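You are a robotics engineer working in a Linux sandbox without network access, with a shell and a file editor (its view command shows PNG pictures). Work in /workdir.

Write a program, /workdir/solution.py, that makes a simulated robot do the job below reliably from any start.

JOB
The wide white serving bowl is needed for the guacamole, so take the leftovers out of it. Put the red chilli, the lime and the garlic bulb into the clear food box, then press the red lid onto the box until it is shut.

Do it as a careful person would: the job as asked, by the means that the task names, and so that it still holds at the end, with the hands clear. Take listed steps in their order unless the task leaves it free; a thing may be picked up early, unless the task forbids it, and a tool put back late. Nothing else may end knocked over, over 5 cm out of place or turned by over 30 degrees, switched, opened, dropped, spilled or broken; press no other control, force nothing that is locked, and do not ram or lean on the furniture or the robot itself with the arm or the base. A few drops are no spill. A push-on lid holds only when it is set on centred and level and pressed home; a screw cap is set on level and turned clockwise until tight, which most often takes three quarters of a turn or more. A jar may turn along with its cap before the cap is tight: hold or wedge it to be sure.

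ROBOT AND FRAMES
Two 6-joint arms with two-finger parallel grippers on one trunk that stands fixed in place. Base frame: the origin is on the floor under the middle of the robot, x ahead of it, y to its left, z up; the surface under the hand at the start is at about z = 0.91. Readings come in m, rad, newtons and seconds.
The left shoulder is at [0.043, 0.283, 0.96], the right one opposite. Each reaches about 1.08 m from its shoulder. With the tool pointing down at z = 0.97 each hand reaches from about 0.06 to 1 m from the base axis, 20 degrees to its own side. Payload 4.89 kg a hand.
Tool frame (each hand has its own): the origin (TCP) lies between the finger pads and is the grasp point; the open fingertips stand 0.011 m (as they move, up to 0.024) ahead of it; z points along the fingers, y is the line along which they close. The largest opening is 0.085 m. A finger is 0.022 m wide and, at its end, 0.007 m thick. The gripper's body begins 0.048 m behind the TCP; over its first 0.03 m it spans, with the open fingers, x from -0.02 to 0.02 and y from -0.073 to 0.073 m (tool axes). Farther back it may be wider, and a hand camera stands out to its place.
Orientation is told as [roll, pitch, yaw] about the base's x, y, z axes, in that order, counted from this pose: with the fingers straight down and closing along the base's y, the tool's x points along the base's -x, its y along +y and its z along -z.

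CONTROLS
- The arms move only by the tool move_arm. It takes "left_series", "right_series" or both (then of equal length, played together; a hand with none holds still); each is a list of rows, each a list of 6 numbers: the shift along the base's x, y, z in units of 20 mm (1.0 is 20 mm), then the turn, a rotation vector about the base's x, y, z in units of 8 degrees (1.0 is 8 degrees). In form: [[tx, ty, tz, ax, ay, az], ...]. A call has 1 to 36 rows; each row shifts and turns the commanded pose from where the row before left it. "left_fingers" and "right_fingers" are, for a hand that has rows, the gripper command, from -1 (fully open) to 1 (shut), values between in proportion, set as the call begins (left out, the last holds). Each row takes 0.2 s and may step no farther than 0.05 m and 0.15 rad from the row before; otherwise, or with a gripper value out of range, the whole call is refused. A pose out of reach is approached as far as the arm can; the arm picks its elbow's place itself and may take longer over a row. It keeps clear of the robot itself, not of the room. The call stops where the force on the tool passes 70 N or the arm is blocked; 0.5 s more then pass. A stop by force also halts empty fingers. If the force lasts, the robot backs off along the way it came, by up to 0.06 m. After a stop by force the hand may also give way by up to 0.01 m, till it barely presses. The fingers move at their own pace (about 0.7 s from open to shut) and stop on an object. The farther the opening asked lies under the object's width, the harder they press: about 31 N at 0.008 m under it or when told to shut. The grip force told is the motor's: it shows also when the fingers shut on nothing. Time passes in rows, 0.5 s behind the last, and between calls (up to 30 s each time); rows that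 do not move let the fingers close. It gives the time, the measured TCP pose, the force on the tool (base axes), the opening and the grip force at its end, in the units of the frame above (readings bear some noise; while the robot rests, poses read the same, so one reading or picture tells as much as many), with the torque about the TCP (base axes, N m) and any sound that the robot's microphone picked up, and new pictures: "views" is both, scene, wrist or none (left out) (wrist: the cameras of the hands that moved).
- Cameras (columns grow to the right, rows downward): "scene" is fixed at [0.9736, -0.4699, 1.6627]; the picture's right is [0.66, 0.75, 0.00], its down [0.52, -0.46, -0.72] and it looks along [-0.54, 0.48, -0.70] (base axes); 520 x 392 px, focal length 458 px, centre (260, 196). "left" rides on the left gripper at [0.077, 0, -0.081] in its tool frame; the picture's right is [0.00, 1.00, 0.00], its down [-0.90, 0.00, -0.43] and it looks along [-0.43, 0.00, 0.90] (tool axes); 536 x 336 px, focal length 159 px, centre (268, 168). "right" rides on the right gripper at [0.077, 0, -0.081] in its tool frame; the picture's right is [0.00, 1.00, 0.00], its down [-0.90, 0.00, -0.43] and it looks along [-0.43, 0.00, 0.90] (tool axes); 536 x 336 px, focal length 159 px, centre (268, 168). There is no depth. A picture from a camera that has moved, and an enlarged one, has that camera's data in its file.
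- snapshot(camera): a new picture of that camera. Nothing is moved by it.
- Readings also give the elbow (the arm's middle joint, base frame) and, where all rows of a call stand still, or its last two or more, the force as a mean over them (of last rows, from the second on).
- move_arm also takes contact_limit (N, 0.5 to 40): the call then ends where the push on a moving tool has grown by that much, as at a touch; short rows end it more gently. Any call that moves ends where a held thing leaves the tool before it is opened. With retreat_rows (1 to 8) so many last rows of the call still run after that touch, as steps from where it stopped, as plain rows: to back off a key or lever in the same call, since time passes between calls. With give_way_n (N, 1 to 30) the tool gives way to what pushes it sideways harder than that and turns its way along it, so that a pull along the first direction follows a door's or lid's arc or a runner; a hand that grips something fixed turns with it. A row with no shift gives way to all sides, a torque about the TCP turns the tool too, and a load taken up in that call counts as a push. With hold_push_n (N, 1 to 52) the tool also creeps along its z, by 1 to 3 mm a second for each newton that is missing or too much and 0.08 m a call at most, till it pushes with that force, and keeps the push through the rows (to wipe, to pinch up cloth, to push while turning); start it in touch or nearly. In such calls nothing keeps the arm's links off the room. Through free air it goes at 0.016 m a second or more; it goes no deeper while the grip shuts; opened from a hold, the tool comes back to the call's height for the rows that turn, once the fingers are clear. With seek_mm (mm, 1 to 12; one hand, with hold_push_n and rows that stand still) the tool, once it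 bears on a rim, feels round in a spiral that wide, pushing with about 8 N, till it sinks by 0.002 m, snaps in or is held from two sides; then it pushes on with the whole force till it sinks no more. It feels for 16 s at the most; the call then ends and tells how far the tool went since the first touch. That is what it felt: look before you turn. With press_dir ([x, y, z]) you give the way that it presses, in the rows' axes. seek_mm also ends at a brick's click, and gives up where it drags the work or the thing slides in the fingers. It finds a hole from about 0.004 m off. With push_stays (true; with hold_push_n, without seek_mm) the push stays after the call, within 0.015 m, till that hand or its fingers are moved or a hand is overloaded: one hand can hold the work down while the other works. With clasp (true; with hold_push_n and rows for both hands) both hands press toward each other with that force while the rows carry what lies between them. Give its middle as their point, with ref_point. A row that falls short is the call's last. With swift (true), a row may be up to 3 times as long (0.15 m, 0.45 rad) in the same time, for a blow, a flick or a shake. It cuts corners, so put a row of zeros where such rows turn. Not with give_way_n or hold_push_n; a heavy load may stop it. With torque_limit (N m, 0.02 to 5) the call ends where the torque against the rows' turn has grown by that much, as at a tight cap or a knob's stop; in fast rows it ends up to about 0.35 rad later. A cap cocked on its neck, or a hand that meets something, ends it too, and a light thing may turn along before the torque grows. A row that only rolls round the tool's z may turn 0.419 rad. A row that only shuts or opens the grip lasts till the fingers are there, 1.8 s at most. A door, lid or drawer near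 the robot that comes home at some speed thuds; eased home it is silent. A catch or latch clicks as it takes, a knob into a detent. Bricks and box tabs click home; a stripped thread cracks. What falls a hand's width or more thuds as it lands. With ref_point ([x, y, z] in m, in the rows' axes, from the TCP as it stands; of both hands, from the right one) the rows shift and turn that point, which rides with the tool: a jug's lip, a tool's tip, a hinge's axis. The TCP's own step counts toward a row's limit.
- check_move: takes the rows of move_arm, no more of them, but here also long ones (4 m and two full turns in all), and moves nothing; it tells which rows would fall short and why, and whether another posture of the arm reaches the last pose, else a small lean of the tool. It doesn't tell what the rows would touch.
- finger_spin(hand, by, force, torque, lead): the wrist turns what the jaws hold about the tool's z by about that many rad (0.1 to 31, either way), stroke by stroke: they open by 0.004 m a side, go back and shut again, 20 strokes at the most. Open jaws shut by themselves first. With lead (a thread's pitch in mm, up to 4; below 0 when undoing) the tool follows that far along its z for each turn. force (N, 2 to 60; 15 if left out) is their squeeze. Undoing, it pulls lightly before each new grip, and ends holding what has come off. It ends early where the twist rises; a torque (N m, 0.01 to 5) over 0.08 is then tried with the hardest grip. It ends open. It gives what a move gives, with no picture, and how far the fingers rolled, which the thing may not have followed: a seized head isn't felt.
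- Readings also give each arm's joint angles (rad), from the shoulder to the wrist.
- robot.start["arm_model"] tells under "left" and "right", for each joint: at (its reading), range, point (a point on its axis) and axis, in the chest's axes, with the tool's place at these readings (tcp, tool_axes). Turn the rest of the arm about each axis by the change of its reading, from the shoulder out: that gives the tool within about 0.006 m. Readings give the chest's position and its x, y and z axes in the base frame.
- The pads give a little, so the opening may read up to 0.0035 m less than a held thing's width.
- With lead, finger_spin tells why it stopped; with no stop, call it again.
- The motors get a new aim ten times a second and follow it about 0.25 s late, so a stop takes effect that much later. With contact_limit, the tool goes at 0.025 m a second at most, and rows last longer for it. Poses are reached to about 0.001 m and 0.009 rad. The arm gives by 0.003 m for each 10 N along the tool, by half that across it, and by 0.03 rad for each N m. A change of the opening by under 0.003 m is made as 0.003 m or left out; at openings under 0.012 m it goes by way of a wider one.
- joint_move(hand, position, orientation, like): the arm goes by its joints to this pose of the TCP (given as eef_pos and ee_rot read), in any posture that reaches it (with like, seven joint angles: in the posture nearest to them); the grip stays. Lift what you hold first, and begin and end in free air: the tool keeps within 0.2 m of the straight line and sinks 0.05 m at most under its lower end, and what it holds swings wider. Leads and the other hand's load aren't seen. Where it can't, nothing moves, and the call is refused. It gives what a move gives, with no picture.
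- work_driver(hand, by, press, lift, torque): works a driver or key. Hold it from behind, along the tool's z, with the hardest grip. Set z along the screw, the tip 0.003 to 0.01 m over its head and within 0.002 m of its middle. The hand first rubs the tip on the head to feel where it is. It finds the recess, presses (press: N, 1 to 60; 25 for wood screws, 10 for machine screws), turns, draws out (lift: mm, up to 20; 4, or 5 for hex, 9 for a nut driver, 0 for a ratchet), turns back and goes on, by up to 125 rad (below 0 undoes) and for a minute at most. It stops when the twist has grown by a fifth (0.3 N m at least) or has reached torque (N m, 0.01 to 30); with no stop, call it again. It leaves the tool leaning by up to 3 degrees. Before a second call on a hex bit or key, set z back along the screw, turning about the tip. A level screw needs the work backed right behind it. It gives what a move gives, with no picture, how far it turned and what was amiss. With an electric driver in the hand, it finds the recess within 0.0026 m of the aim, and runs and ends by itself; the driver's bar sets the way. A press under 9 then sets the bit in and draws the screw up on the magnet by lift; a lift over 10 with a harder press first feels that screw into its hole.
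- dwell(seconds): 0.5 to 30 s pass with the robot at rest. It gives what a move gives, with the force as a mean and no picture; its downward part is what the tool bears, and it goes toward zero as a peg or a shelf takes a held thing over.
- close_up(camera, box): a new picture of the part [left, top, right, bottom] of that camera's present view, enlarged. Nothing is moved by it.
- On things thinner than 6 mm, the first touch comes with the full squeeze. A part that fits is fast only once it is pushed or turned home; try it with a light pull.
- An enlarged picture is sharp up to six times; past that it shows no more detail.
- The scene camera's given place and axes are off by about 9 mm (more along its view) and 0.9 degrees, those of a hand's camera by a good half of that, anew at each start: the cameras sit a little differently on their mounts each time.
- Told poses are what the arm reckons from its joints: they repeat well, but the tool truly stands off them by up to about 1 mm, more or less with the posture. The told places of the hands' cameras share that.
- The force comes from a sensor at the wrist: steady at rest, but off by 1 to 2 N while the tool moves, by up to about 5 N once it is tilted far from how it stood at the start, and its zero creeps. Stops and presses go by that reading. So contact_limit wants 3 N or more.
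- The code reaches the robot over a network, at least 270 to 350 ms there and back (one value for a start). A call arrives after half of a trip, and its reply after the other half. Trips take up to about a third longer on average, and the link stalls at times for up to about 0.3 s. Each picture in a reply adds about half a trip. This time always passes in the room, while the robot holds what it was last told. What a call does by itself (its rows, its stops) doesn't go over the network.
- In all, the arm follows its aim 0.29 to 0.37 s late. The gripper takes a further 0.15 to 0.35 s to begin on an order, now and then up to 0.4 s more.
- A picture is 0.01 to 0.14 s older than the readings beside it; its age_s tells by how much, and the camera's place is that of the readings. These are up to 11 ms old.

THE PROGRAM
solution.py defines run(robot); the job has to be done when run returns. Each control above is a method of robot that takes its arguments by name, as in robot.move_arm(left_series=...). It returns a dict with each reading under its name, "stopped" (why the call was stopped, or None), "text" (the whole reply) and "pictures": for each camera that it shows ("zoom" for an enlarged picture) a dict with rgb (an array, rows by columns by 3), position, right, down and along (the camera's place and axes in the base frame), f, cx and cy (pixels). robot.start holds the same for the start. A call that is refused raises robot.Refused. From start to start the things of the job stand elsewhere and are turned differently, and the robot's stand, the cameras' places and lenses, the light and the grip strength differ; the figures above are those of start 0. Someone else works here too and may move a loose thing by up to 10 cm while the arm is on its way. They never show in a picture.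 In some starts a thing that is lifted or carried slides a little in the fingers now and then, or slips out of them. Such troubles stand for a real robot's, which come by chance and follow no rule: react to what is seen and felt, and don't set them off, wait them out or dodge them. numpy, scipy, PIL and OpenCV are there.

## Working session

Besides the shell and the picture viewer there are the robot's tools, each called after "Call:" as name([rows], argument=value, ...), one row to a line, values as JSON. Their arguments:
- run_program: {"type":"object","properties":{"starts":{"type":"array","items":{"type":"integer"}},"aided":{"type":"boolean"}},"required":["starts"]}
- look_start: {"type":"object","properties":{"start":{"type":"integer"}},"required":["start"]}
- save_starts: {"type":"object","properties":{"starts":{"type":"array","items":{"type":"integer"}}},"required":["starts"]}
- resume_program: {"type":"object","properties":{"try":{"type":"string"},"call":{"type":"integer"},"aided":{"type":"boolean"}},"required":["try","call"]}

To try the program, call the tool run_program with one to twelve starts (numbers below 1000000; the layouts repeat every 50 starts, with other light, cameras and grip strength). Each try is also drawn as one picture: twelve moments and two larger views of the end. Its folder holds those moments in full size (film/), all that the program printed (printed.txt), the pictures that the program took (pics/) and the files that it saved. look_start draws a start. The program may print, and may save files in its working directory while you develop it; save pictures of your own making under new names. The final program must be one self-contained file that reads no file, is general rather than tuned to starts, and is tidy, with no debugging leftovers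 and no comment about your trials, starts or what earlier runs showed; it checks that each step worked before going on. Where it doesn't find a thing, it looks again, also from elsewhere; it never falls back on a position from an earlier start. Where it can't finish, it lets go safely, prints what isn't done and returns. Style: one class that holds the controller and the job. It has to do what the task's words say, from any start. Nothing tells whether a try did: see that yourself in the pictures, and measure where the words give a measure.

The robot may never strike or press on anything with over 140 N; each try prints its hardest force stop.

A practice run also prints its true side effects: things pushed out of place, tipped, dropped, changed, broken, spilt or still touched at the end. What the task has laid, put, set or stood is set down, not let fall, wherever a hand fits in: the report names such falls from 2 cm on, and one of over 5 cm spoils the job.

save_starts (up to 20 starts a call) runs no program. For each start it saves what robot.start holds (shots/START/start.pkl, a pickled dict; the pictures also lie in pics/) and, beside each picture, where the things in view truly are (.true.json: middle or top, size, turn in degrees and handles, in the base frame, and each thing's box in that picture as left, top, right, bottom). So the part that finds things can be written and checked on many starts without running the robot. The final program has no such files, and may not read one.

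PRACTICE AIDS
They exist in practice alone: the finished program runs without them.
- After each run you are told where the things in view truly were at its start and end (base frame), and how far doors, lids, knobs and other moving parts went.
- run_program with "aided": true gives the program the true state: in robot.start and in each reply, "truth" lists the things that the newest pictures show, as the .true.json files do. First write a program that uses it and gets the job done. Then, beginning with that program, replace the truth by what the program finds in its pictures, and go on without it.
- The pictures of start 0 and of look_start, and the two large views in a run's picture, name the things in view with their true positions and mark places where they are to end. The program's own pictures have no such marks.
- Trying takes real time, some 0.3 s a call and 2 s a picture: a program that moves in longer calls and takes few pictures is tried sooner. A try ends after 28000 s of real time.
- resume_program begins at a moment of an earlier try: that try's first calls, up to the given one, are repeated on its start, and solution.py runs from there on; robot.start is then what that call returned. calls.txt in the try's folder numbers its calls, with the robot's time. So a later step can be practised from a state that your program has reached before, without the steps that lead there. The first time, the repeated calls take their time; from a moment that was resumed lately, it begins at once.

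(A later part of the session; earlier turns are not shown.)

```bash
cd /workdir && for f in $(grep -l "asked" runs/*/printed.txt); do echo == $f; cut -c1-110 $f | head -32; done
```

```text
== runs/005_start0/printed.txt
go right [ 0.63  -0.341  1.018] -> [0.6305, -0.3414, 1.0183] [0.005, 0.0, 1.572] F [-0.8, 0.1, 0.4] w 0.0 None
go right [ 0.54  -0.341  0.945] -> [0.5398, -0.3409, 0.9446] [-0.007, -0.002, 1.571] F [0.2, 0.0, 0.5] w 0.0 N
   PROBE [ 0.54  -0.341] [0.5401, -0.3409, 0.9346] [-0.6, -0.2, 0.7] [0.03, -0.1, 0.02] stopped in row 9 (righ
go right [ 0.54  -0.341  0.945] -> [0.5398, -0.3407, 0.9448] [-0.005, -0.002, 1.571] F [-0.7, 0.3, 0.0] w 0.0 
go right [ 0.63  -0.341  0.958] -> [0.6302, -0.3409, 0.9581] [0.007, 0.0, 1.571] F [-0.5, 0.5, 0.0] w 0.0 None
   PROBE [ 0.63  -0.341] [0.6303, -0.3414, 0.9478] [-0.2, -0.1, 0.8] [-0.01, -0.06, 0.01] stopped in row 9 (ri
go right [ 0.63  -0.341  0.958] -> [0.6302, -0.3414, 0.9579] [-0.002, 0.006, 1.571] F [-0.6, -0.3, -0.3] w 0.0
go right [ 0.61  -0.341  0.958] -> [0.6092, -0.3408, 0.9577] [-0.002, -0.007, 1.571] F [-0.5, 0.2, 0.1] w 0.0 
   PROBE [ 0.61  -0.341] [0.6097, -0.341, 0.9475] [-0.3, 0.3, 0.9] [-0.05, -0.05, 0.01] stopped in row 9 (righ
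go right [ 0.61  -0.341  0.958] -> [0.6096, -0.3407, 0.9583] [-0.002, 0.005, 1.571] F [-0.6, -0.1, -0.3] w 0.0
go right [ 0.606 -0.341  0.958] -> [0.6065, -0.341, 0.958] [0.005, 0.0, 1.571] F [-0.4, -0.1, -0.1] w 0.0 None
   PROBE [ 0.606 -0.341] [0.6064, -0.3409, 0.9513] [-0.5, 0.3, 1.6] [-0.04, -0.05, 0.01] stopped in row 7 (rig
go right [ 0.606 -0.341  0.958] -> [0.606, -0.3409, 0.9578] [-0.007, -0.002, 1.57] F [-0.7, 0.3, -0.2] w 0.0 N
go right [ 0.602 -0.341  0.958] -> [0.6019, -0.3412, 0.9582] [0.005, 0.0, 1.571] F [-0.1, -0.3, 0.2] w 0.0 Non
   PROBE [ 0.602 -0.341] [0.6018, -0.3409, 0.9513] [-0.2, 0.6, 0.7] [-0.09, -0.02, 0.02] stopped in row 7 (rig
go right [ 0.602 -0.341  0.958] -> [0.6019, -0.3412, 0.9577] [-0.007, -0.002, 1.571] F [-0.2, 0.2, 0.1] w 0.0 
go right [ 0.598 -0.341  0.958] -> [0.5983, -0.3406, 0.9578] [0.0, 0.005, 1.571] F [-0.1, -0.7, 0.0] w 0.0 Non
   PROBE [ 0.598 -0.341] [0.5987, -0.3406, 0.9516] [-0.3, -0.1, 1.0] [0.01, -0.01, 0.01] stopped in row 7 (rig
go right [ 0.598 -0.341  0.958] -> [0.598, -0.3414, 0.9576] [0.005, 0.0, 1.571] F [-0.3, 0.2, -0.4] w 0.0 None
go right [ 0.594 -0.341  0.958] -> [0.5939, -0.3409, 0.9582] [0.0, -0.007, 1.571] F [0.1, 0.4, -0.3] w 0.0 Non
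   PROBE [ 0.594 -0.341] [0.5941, -0.3408, 0.9515] [-0.2, -0.1, 1.1] [0.03, 0.03, 0.0] stopped in row 7 (right
go right [ 0.594 -0.341  0.958] -> [0.5934, -0.3417, 0.9581] [0.0, 0.005, 1.571] F [-0.4, 0.2, -0.3] w 0.0 Non
go right [ 0.588 -0.341  0.958] -> [0.5882, -0.3403, 0.9578] [-0.007, -0.002, 1.571] F [-0.1, -0.1, 0.2] w 0.0
   PROBE [ 0.588 -0.341] [0.5879, -0.3405, 0.9515] [-0.6, 0.3, 0.6] [-0.03, -0.05, 0.01] stopped in row 7 (rig
go right [ 0.588 -0.341  0.958] -> [0.588, -0.3406, 0.9574] [0.007, 0.0, 1.571] F [-0.6, 0.7, -0.1] w 0.0 None
go right [ 0.63  -0.341  1.058] -> [0.6296, -0.3413, 1.0584] [-0.007, 0.0, 1.571] F [0.1, -0.4, -0.2] w 0.0 No
go right [ 0.652 -0.096  1.06 ] -> [0.6519, -0.0956, 1.0592] [0.0, 0.002, 0.084] F [-0.3, -0.3, 0.0] w 0.0 Non
go right [ 0.652 -0.096  0.955] -> [0.6518, -0.0963, 0.9553] [0.002, 0.001, 0.086] F [-1.2, 0.8, 1.0] w 0.0 No
   PROBE [ 0.652 -0.096] [0.652, -0.0963, 0.9542] [-0.1, 0.2, 0.3] [-0.02, -0.01, 0.0] stopped in row 4 (right
go right [ 0.652 -0.096  0.955] -> [0.6521, -0.0965, 0.9555] [0.002, 0.001, 0.086] F [-0.2, 0.4, 0.0] w 0.0 No
go right [ 0.652 -0.096  1.06 ] -> [0.6516, -0.0954, 1.0596] [-0.004, -0.005, 0.085] F [-1.0, 0.2, -0.1] w 0.0
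go right [ 0.63  -0.341  1.058] -> [0.6302, -0.3409, 1.0582] [0.005, -0.004, 1.576] F [-0.1, 0.2, -0.2] w 0.0 
== runs/006_start0/printed.txt
go right [ 0.652 -0.096  1.06 ] -> [0.652, -0.0955, 1.0603] [-0.002, -0.002, -0.004] F [-0.5, 0.0, 0.5] w 0.08
go right [ 0.652 -0.096  1.03 ] -> [0.6518, -0.0967, 1.0301] [0.005, 0.005, 0.005] F [0.3, 0.1, 0.3] w 0.0851 
   TRUE food box [0.652, -0.096, 0.94] 95.0 0 [0.91, 0.971]
go right [ 0.63  -0.341  1.058] -> [0.6303, -0.3411, 1.0573] [-0.002, 0.0, -0.004] F [-0.3, 0.3, 0.1] w 0.0851
   TRUE lid [0.63, -0.341, 0.918] -90.0 0 [0.91, 0.927]
go right [ 0.586 -0.341  0.98 ] -> [0.5859, -0.3403, 0.9807] [0.0, -0.001, 1.574] F [-0.3, -0.1, 0.1] w 0.0245
go right [ 0.586 -0.341  0.956] -> [0.5857, -0.3412, 0.9567] [0.0, -0.002, 1.572] F [-0.4, 0.3, -0.2] w 0.0245
   DOWN [0.5859, -0.3416, 0.9476] [-0.1, 0.5, 0.9] [-0.07, -0.02, 0.01] stopped in row 8 (right hand): the for
grip right 1 0.0121 31.3 [-0.3, -0.2, 0.7] 16.3
go right [ 0.586 -0.341  0.97 ] -> [0.5864, -0.341, 0.9695] [0.0, -0.002, 1.572] F [-0.3, 0.6, 0.0] w 0.0121 N
   TRUE lid [0.629, -0.341, 0.94] -90.0 0 [0.931, 0.948]
go right [ 0.586 -0.341  1.04 ] -> [0.5859, -0.3409, 1.0399] [0.0, -0.002, 1.572] F [-0.3, -0.2, -0.6] w 0.012
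   TRUE lid [0.629, -0.341, 1.01] -90.0 0 [1.002, 1.019]
   TRUE food box [0.652, -0.096, 0.94] 95.0 0 [0.91, 0.971]
go left [0.652 0.104 1.1  ] -> [0.6514, 0.1045, 1.0999] [0.002, -0.002, -1.571] F [0.3, 0.3, 0.2] w 0.0851 Non
go right [ 0.6082 -0.0998  1.04  ] -> [0.6077, -0.0988, 1.0402] [-0.003, 0.003, 1.651] F [-0.2, -0.2, -0.3] w 
   TRUE lid [0.65, -0.096, 1.011] -86.0 0 [1.001, 1.02]
   TRUE food box [0.652, -0.096, 0.94] 95.0 0 [0.91, 0.971]
go right [ 0.6082 -0.0998  1.018 ] -> [0.6081, -0.0999, 1.017] [-0.004, 0.003, 1.66] F [-0.6, -0.1, -0.1] w 0.
   TRUE lid [0.651, -0.096, 0.988] -85.0 0 [0.979, 0.997]
   DOWN [0.608, -0.0999, 1.0084] [-0.1, 0.0, -0.2] [0.0, -0.01, -0.01] stopped in row 10 (right hand): the for
t: 35.8
left_eef_pos: [0.6515, 0.1047, 1.0999]
left_ee_rot: [0.002, -0.002, -1.569]
left_contact_force: [-0.1, 0.8, -0.6]
left_wrist_torque: [-0.12, 0.01, 0.01]
left_width: 0.0851
left_finger_force: 0.1
left_joint angles: [0.288, 0.398, 0.0, 1.197, 1.597, 1.571, -1.281]
left_elbow: [0.2159, 0.366, 1.352]
right_eef_pos: [0.608, -0.0999, 1.0084]
right_ee_rot: [-0.002, -0.003, 1.66]
== runs/017_start0/printed.txt
asked 0.0 took True 30.8 0.0121
    44.1 [0.0, 0.043, 0.0379] [ 0.11  0.56 -0.31] 0.0121 30.8
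   lost 46.7
asked 0.006 took True 20.1 0.0121
    64.2 [-0.0002, 0.0432, 0.0376] [ 0.06  0.26 -0.3 ] 0.0121 20.1
   lost 66.8
asked 0.0 took True 30.8 0.0121
    87.5 [-0.0003, 0.0425, 0.0382] [ 0.22 -0.6   0.34] 0.0121 30.8
    90.7 [-0.0002, 0.0429, 0.0379] [ 0.23 -0.52  0.4 ] 0.0121 30.4
   lost 93.7
asked 0.008 took True 13.9 0.0121
    116.4 [-0.0003, 0.043, 0.038] [ 0.31 -0.09 -0.1 ] 0.0121 13.9
    119.5 [-0.0001, 0.0428, 0.0379] [ 0.35 -0.05 -0.08] 0.0121 13.5
    122.7 [-0.0001, 0.0428, 0.0379] [ 0.32 -0.05 -0.11] 0.0121 13.1
    125.9 [-0.0003, 0.0428, 0.0381] [ 0.25 -0.09 -0.04] 0.0121 13.3
    128.9 [-0.0001, 0.043, 0.0381] [ 0.36 -0.05 -0.19] 0.0121 13.3
    132.1 [-0.0001, 0.043, 0.0382] [ 0.29 -0.09 -0.07] 0.0121 13.4
sim time 140.9 calls 80
== runs/017_start59/printed.txt
asked 0.0 took True 21.4 0.012
    44.4 [-0.001, 0.0438, 0.0378] [ 0.45 -0.   -0.67] 0.012 21.4
    48.4 [-0.0009, 0.0436, 0.0386] [ 0.37  0.06 -0.58] 0.012 21.8
    52.3 [-0.0006, 0.0437, 0.038] [ 0.49 -0.03 -0.67] 0.012 21.7
    56.4 [-0.0008, 0.0436, 0.0381] [ 0.37 -0.02 -0.66] 0.012 21.8
    60.3 [-0.0009, 0.0437, 0.0384] [ 0.38 -0.01 -0.66] 0.012 22.1
    64.3 [-0.0011, 0.0436, 0.0381] [ 0.42  0.04 -0.69] 0.012 21.7
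asked 0.006 took True 14.0 0.012
    92.7 [-0.0007, 0.0438, 0.038] [ 0.37  0.09 -0.11] 0.012 14.0
    96.7 [-0.0007, 0.0436, 0.0379] [ 0.31  0.15 -0.24] 0.012 14.3
    100.6 [-0.0004, 0.0435, 0.0383] [ 0.38  0.18 -0.22] 0.012 13.3
    104.6 [-0.0004, 0.0436, 0.0382] [ 0.37  0.21 -0.27] 0.012 14.0
    108.4 [-0.0002, 0.0437, 0.038] [ 0.37  0.1  -0.2 ] 0.012 13.6
    112.3 [-0.0002, 0.0438, 0.038] [ 0.36  0.08 -0.23] 0.012 13.1
asked 0.0 took True 21.9 0.012
    138.7 [-0.0006, 0.0439, 0.0383] [ 0.3  -0.09 -0.45] 0.012 21.9
   lost 141.6
asked 0.008 took True 7.9 0.012
    159.7 [-0.0008, 0.0438, 0.0378] [ 0.36 -0.82 -0.52] 0.012 7.9
    163.7 [-0.0007, 0.0438, 0.0381] [ 0.43 -0.79 -0.55] 0.012 7.7
    167.6 [-0.0007, 0.0437, 0.0378] [ 0.44 -0.82 -0.58] 0.012 8.2
    171.5 [-0.0003, 0.0437, 0.0382] [ 0.46 -0.78 -0.56] 0.012 8.0
   lost 174.8
sim time 174.8 calls 94
== runs/017_start7/printed.txt
asked 0.0 took True 31.0 0.0121
    47.7 [-0.0, 0.0437, 0.0365] [ 0.5  -0.37 -0.92] 0.0121 31.0
    51.8 [-0.0002, 0.0437, 0.0363] [ 0.47 -0.37 -0.91] 0.0121 31.2
    55.8 [-0.0002, 0.044, 0.0365] [ 0.4  -0.37 -0.91] 0.0121 30.7
    59.8 [-0.0001, 0.044, 0.0366] [ 0.5  -0.34 -0.97] 0.0121 30.3
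    63.9 [-0.0001, 0.0436, 0.0366] [ 0.42 -0.32 -0.89] 0.0121 30.9
    67.9 [-0.0001, 0.0437, 0.0364] [ 0.38 -0.39 -0.9 ] 0.0121 30.8
asked 0.006 took True 19.6 0.0121
    96.9 [0.0, 0.0437, 0.0365] [ 0.29 -0.38 -0.68] 0.0121 19.6
    101.1 [0.0001, 0.0436, 0.0365] [ 0.38 -0.4  -0.68] 0.0121 19.6
    105.2 [0.0, 0.0436, 0.0367] [ 0.34 -0.43 -0.63] 0.0121 19.9
    109.2 [-0.0001, 0.0435, 0.0367] [ 0.43 -0.44 -0.69] 0.0121 19.8
    113.3 [-0.0001, 0.0437, 0.0363] [ 0.43 -0.44 -0.64] 0.0121 20.3
    117.3 [-0.0, 0.0436, 0.0365] [ 0.45 -0.47 -0.77] 0.0121 20.5
asked 0.0 took True 30.4 0.0121
    144.4 [-0.0, 0.0438, 0.0363] [ 0.49 -0.52 -0.79] 0.0121 30.4
    148.5 [0.0001, 0.0437, 0.0363] [ 0.42 -0.51 -0.75] 0.0121 30.9
    152.6 [-0.0, 0.0436, 0.0365] [ 0.4  -0.42 -0.8 ] 0.0121 30.8
    156.7 [-0.0001, 0.0438, 0.0364] [ 0.42 -0.46 -0.84] 0.0121 30.7
    160.8 [-0.0002, 0.0438, 0.0362] [ 0.43 -0.46 -0.87] 0.0121 30.7
    164.9 [-0.0002, 0.0437, 0.0362] [ 0.44 -0.45 -0.76] 0.0121 30.9
asked 0.008 took True 13.7 0.0121
    192.3 [0.0003, 0.0438, 0.0365] [ 0.2  -0.4  -0.71] 0.0121 13.7
    196.3 [0.0001, 0.0437, 0.0365] [ 0.32 -0.38 -0.69] 0.0121 13.4
    200.4 [0.0001, 0.0436, 0.0366] [ 0.33 -0.37 -0.68] 0.0121 13.4
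    204.8 [0.0002, 0.0437, 0.0363] [ 0.38 -0.39 -0.88] 0.0121 14.4
    209.0 [0.0002, 0.0438, 0.0364] [ 0.36 -0.42 -0.73] 0.0121 13.6
    213.1 [0.0001, 0.0437, 0.0363] [ 0.38 -0.41 -0.79] 0.0121 13.3
sim time 223.0 calls 114
== runs/017_start9/printed.txt
asked 0.0 took True 32.5 0.0122
    45.0 [-0.0006, 0.0445, 0.0383] [-0.13 -0.49 -0.23] 0.0122 32.5
    48.2 [-0.0007, 0.0442, 0.0377] [-0.05 -0.54 -0.26] 0.0122 31.4
    51.4 [-0.0004, 0.0445, 0.0385] [ 0.07 -0.54 -0.34] 0.0122 31.4
    54.5 [-0.0005, 0.0438, 0.038] [-0.04 -0.52 -0.4 ] 0.0122 31.3
    57.8 [-0.0004, 0.0445, 0.0387] [-0.06 -0.48 -0.32] 0.0122 31.7
   lost 60.1
asked 0.006 took False 0.1 0.0008
   lost 78.3
asked 0.0 took True 32.1 0.0122
    99.3 [-0.0003, 0.0443, 0.0383] [-0.03 -0.07 -0.18] 0.0122 32.1
    102.5 [-0.0005, 0.0444, 0.0384] [ 0.06 -0.1  -0.29] 0.0122 32.2
    105.6 [-0.0006, 0.0444, 0.0387] [ 0.11 -0.03 -0.29] 0.0122 31.6
    108.8 [-0.0005, 0.0445, 0.0382] [ 0.04 -0.04 -0.34] 0.0122 31.9
    112.0 [-0.0005, 0.0445, 0.0382] [ 0.04 -0.03 -0.34] 0.0122 31.7
    115.2 [-0.0005, 0.0445, 0.0382] [ 0.09 -0.03 -0.37] 0.0122 31.6
asked 0.008 took True 19.3 0.0122
    144.5 [-0.0012, 0.0445, 0.0381] [-0.07 -0.16 -0.29] 0.0122 19.3
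    147.8 [-0.0006, 0.0443, 0.0383] [ 0.03 -0.22 -0.35] 0.0122 19.5
    151.0 [-0.0007, 0.0446, 0.0384] [-0.07 -0.22 -0.3 ] 0.0122 19.3
    154.3 [-0.0005, 0.0444, 0.0384] [-0.   -0.23 -0.52] 0.0122 19.3
    157.6 [-0.0005, 0.0444, 0.0384] [-0.06 -0.21 -0.39] 0.0122 19.2
   lost 160.6
sim time 160.6 calls 93
```

```bash
cd /workdir && ls && wc -l main.py && sed -n 1,420p main.py
```

```text
__pycache__
bq.py
cq.py
dev
ed.py
gq.py
hq.py
lg.sh
m.py
main.py
main_056.py
main_before_squeeze.py
mk.sh
mont.py
pics
pq.py
runs
shots
sm.py
solution.py
start0
tab.py
v
1366 main.py
"""Moves a chilli, a lime and a garlic bulb from a bowl into a clear box and presses its lid on.

Lengths are in metres and angles in radians; places are in the robot's base frame.
"""
from itertools import combinations, product
from types import SimpleNamespace as Record

import cv2
import numpy as np
from scipy.ndimage import binary_fill_holes
from scipy.optimize import least_squares
from scipy.spatial.transform import Rotation

UP = np.array([0.0, 0.0, 1.0])
COUNTER = 0.91
WORK_AREA = (0.30, 1.00, -0.62, 0.58)

# The robot.
SIDE = {"left": 1, "right": -1}
TOOL_DOWN = np.diag([-1.0, 1.0, -1.0])
ROW_SHIFT, ROW_TURN, MAX_ROWS = 0.02, np.radians(8), 36
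ARM_SPAN, WRIST_ASIDE, WRIST_LINK, TOOL_LENGTH = 0.803, 0.134, 0.1, 0.242
MAX_OPENING = 0.085
TIP_AHEAD = ([0, 0.017, 0.034, 0.051, 0.068, 0.085], [0.0246, 0.0249, 0.0237, 0.0212, 0.0176, 0.0119])
FINGER_THICKNESS = ([0, 0.003, 0.007, 0.03, 0.046, 0.062], [0.0075, 0.0075, 0.013, 0.018, 0.031, 0.037])
CAMERA_ON_TOOL = np.array([0.077, 0.0, -0.081])
CLEAR_SIGHT = CAMERA_ON_TOOL - (0.02, 0, 0)
FINGER_HALF_WIDTH = 0.011

# Things with a rounded rectangle for an outline: its half length, half width and corner radius,
# the height of the thing's origin, and the (inset, height) of the edges that form its silhouette.
SHAPES = {
    "box": Record(outline=(0.081, 0.045, 0.025), z=COUNTER + 0.058, levels=[(0, 0)]),
    "bowl": Record(outline=(0.1255, 0.1255, 0.1255), z=COUNTER + 0.0995, levels=[(0, 0)]),
    "lid": Record(outline=(0.0848, 0.0488, 0.030), z=COUNTER, levels=[(0, 0), (0, 0.013), (0.001, 0.0155), (0.003, 0.017)]),
}
# The inside of each vessel from floor to rim, as (distance outward from its outline, height).
INSIDES = {
    "box": np.array([(-0.045, 0.004), (-0.013, 0.004), (-0.0058, 0.061)]) + (0, COUNTER),
    "bowl": np.array([(-0.1255, 0.0077), (-0.0755, 0.0077), (-0.0665, 0.0125), (-0.0575, 0.019), (-0.0475, 0.029),
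                      (-0.0275, 0.053), (-0.0175, 0.068), (-0.0045, 0.1)]) + (0, COUNTER),
}
BOX_FLOOR, BOX_RIM, BOWL_RIM = INSIDES["box"][0, 1], INSIDES["box"][-1, 1], INSIDES["bowl"][-1, 1]
LID_PANEL, LID_GRIP, LID_RIM_WIDTH, LID_OPENING, LID_FORCE = 0.013, 0.0432, 0.012, 0.024, 38
LID_SHUT = BOX_RIM - 0.010

# Each food is a chain of balls: (place along its axis, bow to the side, radius). The chilli's stem is at the high end.
CHILLI = np.array([(-0.06, -0.008, 0.0012), (-0.042, -0.001, 0.0033), (-0.026, 0.0032, 0.0048), (-0.008, 0.006, 0.0065),
                   (0.014, 0.0043, 0.0081), (0.028, 0.0015, 0.0078), (0.036, -0.0015, 0.0085), (0.048, -0.001, 0.002), (0.06, -0.001, 0.0015)])
FOODS = {
    "chilli": np.column_stack([np.interp(np.linspace(-0.06, 0.06, 31), CHILLI[:, 0], column) for column in CHILLI.T]),
    "lime": np.array([(-0.008, 0, 0.0208), (-0.004, 0, 0.0232), (0, 0, 0.024), (0.004, 0, 0.0232), (0.008, 0, 0.0208)]),
    "garlic bulb": np.array([(0, 0, 0.026)]),
}
RADIUS = {name: chain[:, 2].max() for name, chain in FOODS.items()}
HALF_LENGTH = {name: chain[-1, 0] + chain[-1, 2] for name, chain in FOODS.items()}
CHILLI_RED_END, CHILLI_FLATNESS, GARLIC_NECK = 0.03, 0.36, 0.003
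FOOD_PIXEL = 0.0007
APPROACH, GRASP_ROOM, RELEASE_GAP = 0.1, 0.005, 0.009
# How far the fingertips reach past a food's middle.
GRASP_DEPTH = {"chilli": 0.0065, "lime": 0.009, "garlic bulb": 0.014}
# The openings asked in turn, counted from a food's width, and the grip force that is enough to carry it.
# Each lies clearly above or under the width, since the gripper does not hold a bare touch steadily.
SQUEEZES = {"chilli": ((0.003, -0.0065, -0.0095), 5), "lime": ((0.002, -0.007, -0.011), 7), "garlic bulb": ((0.006, -0.002, -0.006, -0.01), 10)}
# How far from the box's middle a food lies when it is against a side (chilli) or an end (lime).
TUCKED = {"chilli": 0.024, "lime": 0.037}

# Poses (x, y to the hand's own side, height over the counter, yaw) from which the cameras are calibrated, and spare ones.
LOOKOUTS = (((0.56, 0.24, 0.26, -1.4), (0.52, 0.20, 0.19, 0), (0.56, 0.24, 0.21, 1.4)),
            ((0.50, 0.34, 0.22, 0.7), (0.60, 0.30, 0.24, -0.7), (0.48, 0.24, 0.17, -1.6)))


class LeftoverPacker:
    """Controller, perception and job."""

    def __init__(self, robot):
        self.robot = robot
        self.reading = robot.start
        self.heard = ""
        self.aim = {hand: self.pose(hand) for hand in SIDE}
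        chest = np.array(robot.start["chest position"])
        self.base = {hand: chest + robot.start["arm_model"][hand]["point"][0] for hand in SIDE}
        self.mount = {camera: np.zeros(6) for camera in SIDE}
        self.camera_axes = {hand: self.pose(hand)[1].T @ self.view(hand, robot.start["pictures"][hand]).axes for hand in SIDE}
        self.tone = {}
        self.things = {}
        self.foods = {}
        self.held = None
        self.undone = [*FOODS, "lid"]

    # ------------------------------------------------------------------ geometry

    @staticmethod
    def turn(vector):
        return Rotation.from_rotvec(vector).as_matrix()

    @staticmethod
    def turn_between(start, end):
        return Rotation.from_matrix(end @ start.T).as_rotvec()

    def apart(self, first, second):
        """The distance between two poses, with the turn counted at a lever of a hand's breadth."""
        return np.linalg.norm(first[0] - second[0]) + 0.08 * np.linalg.norm(self.turn_between(first[1], second[1]))

    @staticmethod
    def unit(vectors):
        return vectors / np.maximum(np.linalg.norm(vectors, axis=-1, keepdims=True), 1e-9)

    @staticmethod
    def heading(vector):
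        return np.arctan2(vector[1], vector[0])

    def attitude(self, yaw, tilt=(0, 0, 0)):
        """Tool axes: fingers down, turned by yaw, then leaned by a level rotation vector."""
        return self.turn(np.array(tilt, float)) @ self.turn(yaw * UP) @ TOOL_DOWN

    def yaw_and_tilt(self, hand, position, axes):
        """The inverse of attitude, with the yaw counted within the range of the last joint."""
        tilt = self.unit(np.cross(UP, -axes[:, 2])) * np.arccos(np.clip(-axes[2, 2], -1, 1))
        yaw = self.heading((self.turn(-tilt) @ axes @ TOOL_DOWN)[:, 0])
        middle = self.middle_yaw(hand, position)
        return middle + (yaw - middle + np.pi) % (2 * np.pi) - np.pi, tilt

    def middle_yaw(self, hand, position):
        """The direction in which the arm points when its wrist is over this place."""
        out = position - self.base[hand]
        return self.heading(out) + SIDE[hand] * np.arcsin(min(1, WRIST_ASIDE / np.hypot(out[0], out[1])))

    def reaches(self, hand, position, axes):
        wrist = position - TOOL_LENGTH * axes[:, 2]
        middle = self.middle_yaw(hand, wrist)
        aside = np.array([-np.sin(middle), np.cos(middle), 0])
        forearm_end = wrist + SIDE[hand] * WRIST_ASIDE * aside - WRIST_LINK * self.unit(np.cross(axes[:, 2], aside))
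        span = np.linalg.norm(forearm_end - self.base[hand])
        return 0.2 < span < ARM_SPAN and axes[:2, 0] @ [np.cos(middle), np.sin(middle)] < 0.85

    def leaning_pose(self, hand, point, yaw, offset=np.zeros(3)):
        """The most upright pose in reach that puts the tool point `offset` at `point`."""
        middle = self.middle_yaw(hand, point)
        for lean in np.radians(np.arange(0, 41, 4)):
            axes = self.attitude(yaw, lean * np.array([np.sin(middle), -np.cos(middle), 0]))
            if self.reaches(hand, point - axes @ offset, axes):
                break
        return point - axes @ offset, axes

    @staticmethod
    def outline(half_length, half_width, radius, spacing=0.003):
        """Points round a rounded rectangle and their outward normals."""
        points, normals = [], []
        core = np.array([half_length, half_width]) - radius
        corners = core * [(1, 1), (-1, 1), (-1, -1), (1, -1), (1, 1)]
        for k in range(4):
            count = round(radius * np.pi / 2 / spacing)
            for angle in (k + (np.arange(count) + 0.5) / count) * np.pi / 2:
                normals.append((np.cos(angle), np.sin(angle), 0))
                points.append((*corners[k], 0))
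            count = round(np.linalg.norm(corners[k + 1] - corners[k]) / spacing)
            for step in range(count):
                normals.append((-np.sin(k * np.pi / 2), np.cos(k * np.pi / 2), 0))
                points.append((*(corners[k] + (corners[k + 1] - corners[k]) * (step + 0.5) / count), 0))
        return np.array(points) + radius * np.array(normals), np.array(normals)

    def outward(self, name, points, thing=None):
        """How far points lie outside a thing's outline, seen from above."""
        half_length, half_width, radius = SHAPES[name].outline
        thing = thing or self.things[name]
        over = np.abs(((points - thing.position) @ thing.axes)[..., :2]) - (half_length - radius, half_width - radius)
        return np.linalg.norm(np.maximum(over, 0), axis=-1) + np.minimum(over.max(-1), 0) - radius

    def vessel_at(self, point):
        return next((name for name in INSIDES if name in self.things and self.outward(name, point) < -0.006), None)

    def resting_height(self, name, point):
        """The height of a food's middle when it lies at this place."""
        radius, vessel = RADIUS[name], self.vessel_at(point)
        if vessel != "bowl":
            return radius + (BOX_FLOOR if vessel else COUNTER)
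        across = np.linspace(-radius, radius, 21)
        return (np.interp(self.outward("bowl", point) + across, *INSIDES["bowl"].T) + np.sqrt(np.maximum(radius ** 2 - across ** 2, 0))).max()

    @staticmethod
    def balls(name, food):
        return food.centre + FOODS[name][:, :2] @ [food.axis, food.bow], FOODS[name][:, 2]

    @staticmethod
    def carried(food, position, axes):
        """A food's pose, given in a frame, in the base frame."""
        return Record(centre=position + axes @ food.centre, axis=axes @ food.axis, bow=axes @ food.bow)

    @staticmethod
    def within(food, position, axes):
        """The inverse of carried."""
        return Record(centre=(food.centre - position) @ axes, axis=food.axis @ axes, bow=food.bow @ axes)

    @staticmethod
    def tip_ahead(opening):
        return np.interp(opening, *TIP_AHEAD)

    def hand_points(self, opening):
        """Points on the surface of the fingers, their links, the gripper's body and the camera, in the tool frame."""
        tip, points = self.tip_ahead(opening), []
        for side, x in product((-1, 1), (-1, 0, 1)):
            for back in np.arange(0, 0.063, 0.005):
                points.append((x * 0.009, side * (opening / 2 + np.interp(back, *FINGER_THICKNESS)), tip - back))
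            for back, out, half in ((0, 0, 0.011), (0, 0.007, 0.011), (0.015, 0.007, 0.011), (0.03, 0.007, 0.011),
                                    (0.042, 0.012, 0.0195), (0.056, 0.012, 0.0195)):
                points.append((x * half, side * (opening / 2 + out), tip - back))
            points += [(x * 0.01, side * 0.069, -0.07), (x * 0.037, side * 0.025, -0.08)]
            points.append(CAMERA_ON_TOOL + (x * 0.024, side * 0.024, 0.012))
        return np.array(points)

    def clearance(self, points, vessel, ignore=None):
        """Distance of points from the counter, the vessels and the foods; the work is done inside `vessel`."""
        height = points[..., 2]
        gap = height - COUNTER
        for name, profile in INSIDES.items():
            outward = self.outward(name, points)
            if name == vessel:
                along = self.unit(np.diff(profile, axis=0))
                free = ((height[..., None] - profile[:-1, 1]) * along[:, 0] - (outward[..., None] - profile[:-1, 0]) * along[:, 1]).min(-1)
            else:
                free = outward
            gap = np.minimum(gap, np.maximum(free, height - profile[-1, 1]))
        return np.minimum(gap, self.food_clearance(points, ignore))

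    def food_clearance(self, points, ignore):
        gap = np.full(points.shape[:-1], np.inf)
        for name, food in self.foods.items():
            if name != ignore:
                centres, radii = self.balls(name, food)
                for centre, radius in zip(centres[::2], radii[::2]):
                    gap = np.minimum(gap, np.linalg.norm(points - centre, axis=-1) - radius - GARLIC_NECK * (name == "garlic bulb"))
        return gap

    # ------------------------------------------------------------------ motion

    def pose(self, hand):
        axes = Rotation.from_euler("xyz", self.reading[hand + "_ee_rot"]).as_matrix() @ TOOL_DOWN
        return np.array(self.reading[hand + "_eef_pos"]), axes

    def opening(self, hand):
        return self.reading[hand + "_width"]

    def grip_force(self, hand):
        return self.reading[hand + "_finger_force"]

    def path(self, hand, goals, step):
        """Poses, one for each row, from the commanded pose through the goals."""
        poses = [self.aim[hand]]
        for position, axes in goals:
            start = poses[-1][0]
            yaw0, tilt0 = self.yaw_and_tilt(hand, *poses[-1])
            yaw1, tilt1 = self.yaw_and_tilt(hand, position, axes)
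            angle = abs(yaw1 - yaw0) + np.linalg.norm(tilt1 - tilt0)
            count = int(max(np.linalg.norm(position - start) / step, angle / 0.14)) + 1
            for part in np.arange(1, count + 1) / count:
                poses.append((start + part * (position - start), self.attitude(yaw0 + part * (yaw1 - yaw0), tilt0 + part * (tilt1 - tilt0))))
        return poses

    def play(self, paths, **options):
        """Runs the hands along their paths together; tells whether they came to the end."""
        length = max(len(poses) for poses in paths.values())
        paths = {hand: poses + poses[-1:] * (length - len(poses)) for hand, poses in paths.items()}
        for first in range(0, length - 1, MAX_ROWS):
            parts = {hand: poses[first:first + MAX_ROWS + 1] for hand, poses in paths.items()}
            series = {hand + "_series": [[*((b[0] - a[0]) / ROW_SHIFT).tolist(), *(self.turn_between(a[1], b[1]) / ROW_TURN).tolist()]
                                         for a, b in zip(poses, poses[1:])] for hand, poses in parts.items()}
            self.reading = self.robot.move_arm(**series, **options)
            self.heard += " ".join(line for line in self.reading["text"].splitlines() if line.startswith("heard"))
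            arrived = [self.follow_aim(hand, poses) for hand, poses in parts.items()]
            if self.reading["stopped"] or not all(arrived):
                return False
        return True

    def follow_aim(self, hand, poses):
        """Keeps track of the commanded pose, which after a stop lies as far along the path as the tool got."""
        position, axes = self.pose(hand)
        aim = poses[-1]
        if self.reading["stopped"]:
            k = min(range(len(poses) - 1), key=lambda k: np.linalg.norm(poses[k][0] + poses[k + 1][0] - 2 * position))
            way = self.unit(poses[k + 1][0] - poses[k][0])
            aim = (poses[k][0] + way * (way @ (position - poses[k][0])), poses[k + 1][1])
        near = np.linalg.norm(aim[0] - position) < 0.004 and np.linalg.norm(self.turn_between(aim[1], axes)) < 0.025
        self.aim[hand] = aim if near else (position, axes)
        return near

    def move(self, hand, *goals, step=0.04, opening=None, touch=None):
        """Moves through the goals; with `touch` it ends at a contact of that force. It goes on if a load has only shifted."""
        options = {} if touch is None else {"contact_limit": touch}
        if opening is not None:
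            options[hand + "_fingers"] = float(np.clip(1 - 2 * opening / MAX_OPENING, -1, 1))
        for _ in range(3):
            poses = self.path(hand, goals, step)
            if self.play({hand: poses}, **options):
                return True
            if "held thing" not in (self.reading["stopped"] or "") or not self.still_holding():
                break
            goals = poses[1 + np.argmin([self.apart(pose, self.aim[hand]) for pose in poses[:-1]]):]
        return False

    def shift(self, hand, offset, **options):
        return self.move(hand, (self.aim[hand][0] + offset, self.aim[hand][1]), **options)

    def set_fingers(self, hand, opening):
        self.move(hand, self.aim[hand], opening=opening)

    def trim(self, hand, tolerance):
        """Tries once more for the commanded pose if the measured one is off it."""
        (position, axes), now = self.aim[hand], self.pose(hand)
        if self.apart(now, self.aim[hand]) > tolerance:
            self.aim[hand] = ((now[0] + position) / 2, self.turn(self.turn_between(now[1], axes) / 2) @ now[1])
            self.move(hand, (position, axes))

    def travel(self, hand, position, axes, **options):
        """Goes to a pose by a way on which the hand and its load pass over everything."""
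        self.make_room(hand, position)
        goals, height = [], BOWL_RIM + (0.045 if self.held is None else 0.07)
        if np.linalg.norm((position - self.aim[hand][0])[:2]) > 0.03 or np.linalg.norm(self.turn_between(axes, self.aim[hand][1])) > 0.3:
            for place, turned in (self.aim[hand], (position, axes)):
                raised = np.append(place[:2], max(place[2], height))
                upright = self.reaches(hand, raised, turned)
                goals.append((raised, turned) if upright else self.leaning_pose(hand, raised, self.yaw_and_tilt(hand, place, turned)[0]))
        return self.move(hand, *goals, (position, axes), **options)

    def parking(self, hand):
        return np.array([0.42, SIDE[hand] * 0.56, COUNTER + 0.28]), self.attitude(0)

    def park(self, hand):
        position, axes = self.aim[hand]
        if np.linalg.norm(position - self.parking(hand)[0]) > 0.02:
            raised = np.append(position[:2], max(position[2], BOWL_RIM + 0.07))
            self.move(hand, self.leaning_pose(hand, raised, self.yaw_and_tilt(hand, position, axes)[0]), self.parking(hand), step=0.045)

    def make_room(self, hand, position):
        """Parks the other hand if it stands near where this one is going."""
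        other = "left" if hand == "right" else "right"
        if SIDE[other] * (self.aim[other][0][1] - position[1]) < 0.45:
            self.park(other)

    def handiest(self, point, preferred):
        """The preferred hand, unless only the other one can work upright at this place."""
        upright = [hand for hand in SIDE if self.reaches(hand, point, self.attitude(self.middle_yaw(hand, point)))]
        if preferred in upright:
            return preferred
        return upright[0] if upright else min(SIDE, key=lambda hand: np.linalg.norm(point - self.base[hand]))

    # ------------------------------------------------------------------ cameras

    def view(self, camera, picture, mount=None):
        """A picture with its camera's pose, corrected for the error of the mount."""
        mount = self.mount[camera] if mount is None else mount
        axes = Rotation.from_matrix(np.column_stack([picture["right"], picture["down"], picture["along"]])).as_matrix()
        return Record(camera=camera, rgb=picture["rgb"], f=picture["f"], centre=np.array([picture["cx"], picture["cy"]]),
                      origin=picture["position"] + axes @ mount[:3], axes=axes @ self.turn(mount[3:]))

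    @staticmethod
    def project(view, points):
        local = (points - view.origin) @ view.axes
        return view.centre + view.f * local[..., :2] / np.maximum(local[..., 2:], 1e-3)

    def rays(self, view, pixels):
        flat = (pixels - view.centre) / view.f
        return self.unit(np.concatenate([flat, np.ones_like(flat[..., :1])], -1) @ view.axes.T)

    def on_plane(self, view, pixels, height):
        rays = self.rays(view, pixels)
        return view.origin + rays * (height - view.origin[2]) / rays[..., 2:]

    @staticmethod
    def sample(image, pixels):
        pixels = (pixels - 0.5).astype(np.float32)
        return cv2.remap(image, pixels[..., 0], pixels[..., 1], cv2.INTER_LINEAR)

    @staticmethod
    def grid(area, spacing, height):
        x, y = np.meshgrid(np.arange(*area[:2], spacing), np.arange(*area[2:], spacing), indexing="ij")
        return np.stack([x, y, np.full_like(x, height)], -1)

    @staticmethod
    def colours(rgb, blur):
        """Redness, yellowness and brightness as logarithms, which shade leaves the first two of unchanged."""
        logs = np.log(cv2.GaussianBlur(rgb.astype(np.float32), (0, 0), blur) + 6)
        return logs[..., 0] - logs[..., 1], logs[..., :2].mean(-1) - logs[..., 2], logs.mean(-1)

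    def snapshot(self, hand):
        return self.robot.snapshot(camera=hand)["pictures"][hand]

    def close_up(self, hand, point, radius):
        """An enlarged view of what lies within `radius` of a point."""
        whole = self.robot.start["pictures"][hand]
        size = np.array(whole["rgb"].shape[1::-1])
        position, axes = self.pose(hand)
        camera = Record(origin=position + axes @ CAMERA_ON_TOOL, axes=axes @ self.camera_axes[hand], f=whole["f"], centre=size / 2)
        pixels = self.project(camera, point + self.outline(radius, radius, radius, 0.02)[0])
        low, high = np.clip(pixels.min(0), 0, size), np.clip(pixels.max(0), 0, size)
        half = size / 2 * np.clip(((high - low) / size).max(), 1 / 6, 1)
        middle = np.clip((low + high) / 2, half, size - half)
        if half[0] > 0.42 * size[0]:
            return self.view(hand, self.snapshot(hand))
        reply = self.robot.close_up(camera=hand, box=[*(middle - half).tolist(), *(middle + half).tolist()])
        return self.view(hand, reply["pictures"]["zoom"])

    def look_down(self, hand, point, height, yaw=None, **options):
        """Brings the hand's camera over a point, by the least turn and lean that the arm's reach allows."""
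        point = np.append(point[:2], height)
        now = self.yaw_and_tilt(hand, *self.aim[hand])[0]
        middle = self.middle_yaw(hand, point)
        yaws = [np.clip(now, middle - 2.3, middle + 2.3) if yaw is None else yaw, *(middle + np.linspace(-2.3, 2.3, 11))]
        poses = [self.leaning_pose(hand, point, choice, CLEAR_SIGHT) for choice in yaws]
        costs = [abs(choice - yaws[0]) + 8 * np.arccos(min(1, -axes[2, 2])) for choice, (_, axes) in zip(yaws, poses)]
        return self.travel(hand, *poses[int(np.argmin(costs))], **options)

    def counter_texture(self, view, grid):
        """The fine pattern of the bare counter, seen from straight above, and where it is to be seen."""
        rgb = self.sample(view.rgb.astype(np.float32), self.project(view, grid))
        red, yellow, bright = self.colours(rgb, 1.5)
        tone = self.tone[view.camera]
        bare = (abs(red - tone.red) < 0.09) & (abs(yellow - tone.yellow) < 0.19) & (bright > tone.bright - 0.55)
        bare = cv2.erode(bare.astype(np.float32), np.ones((7, 7)))
        grey = np.log(rgb + 6).mean(-1)
```

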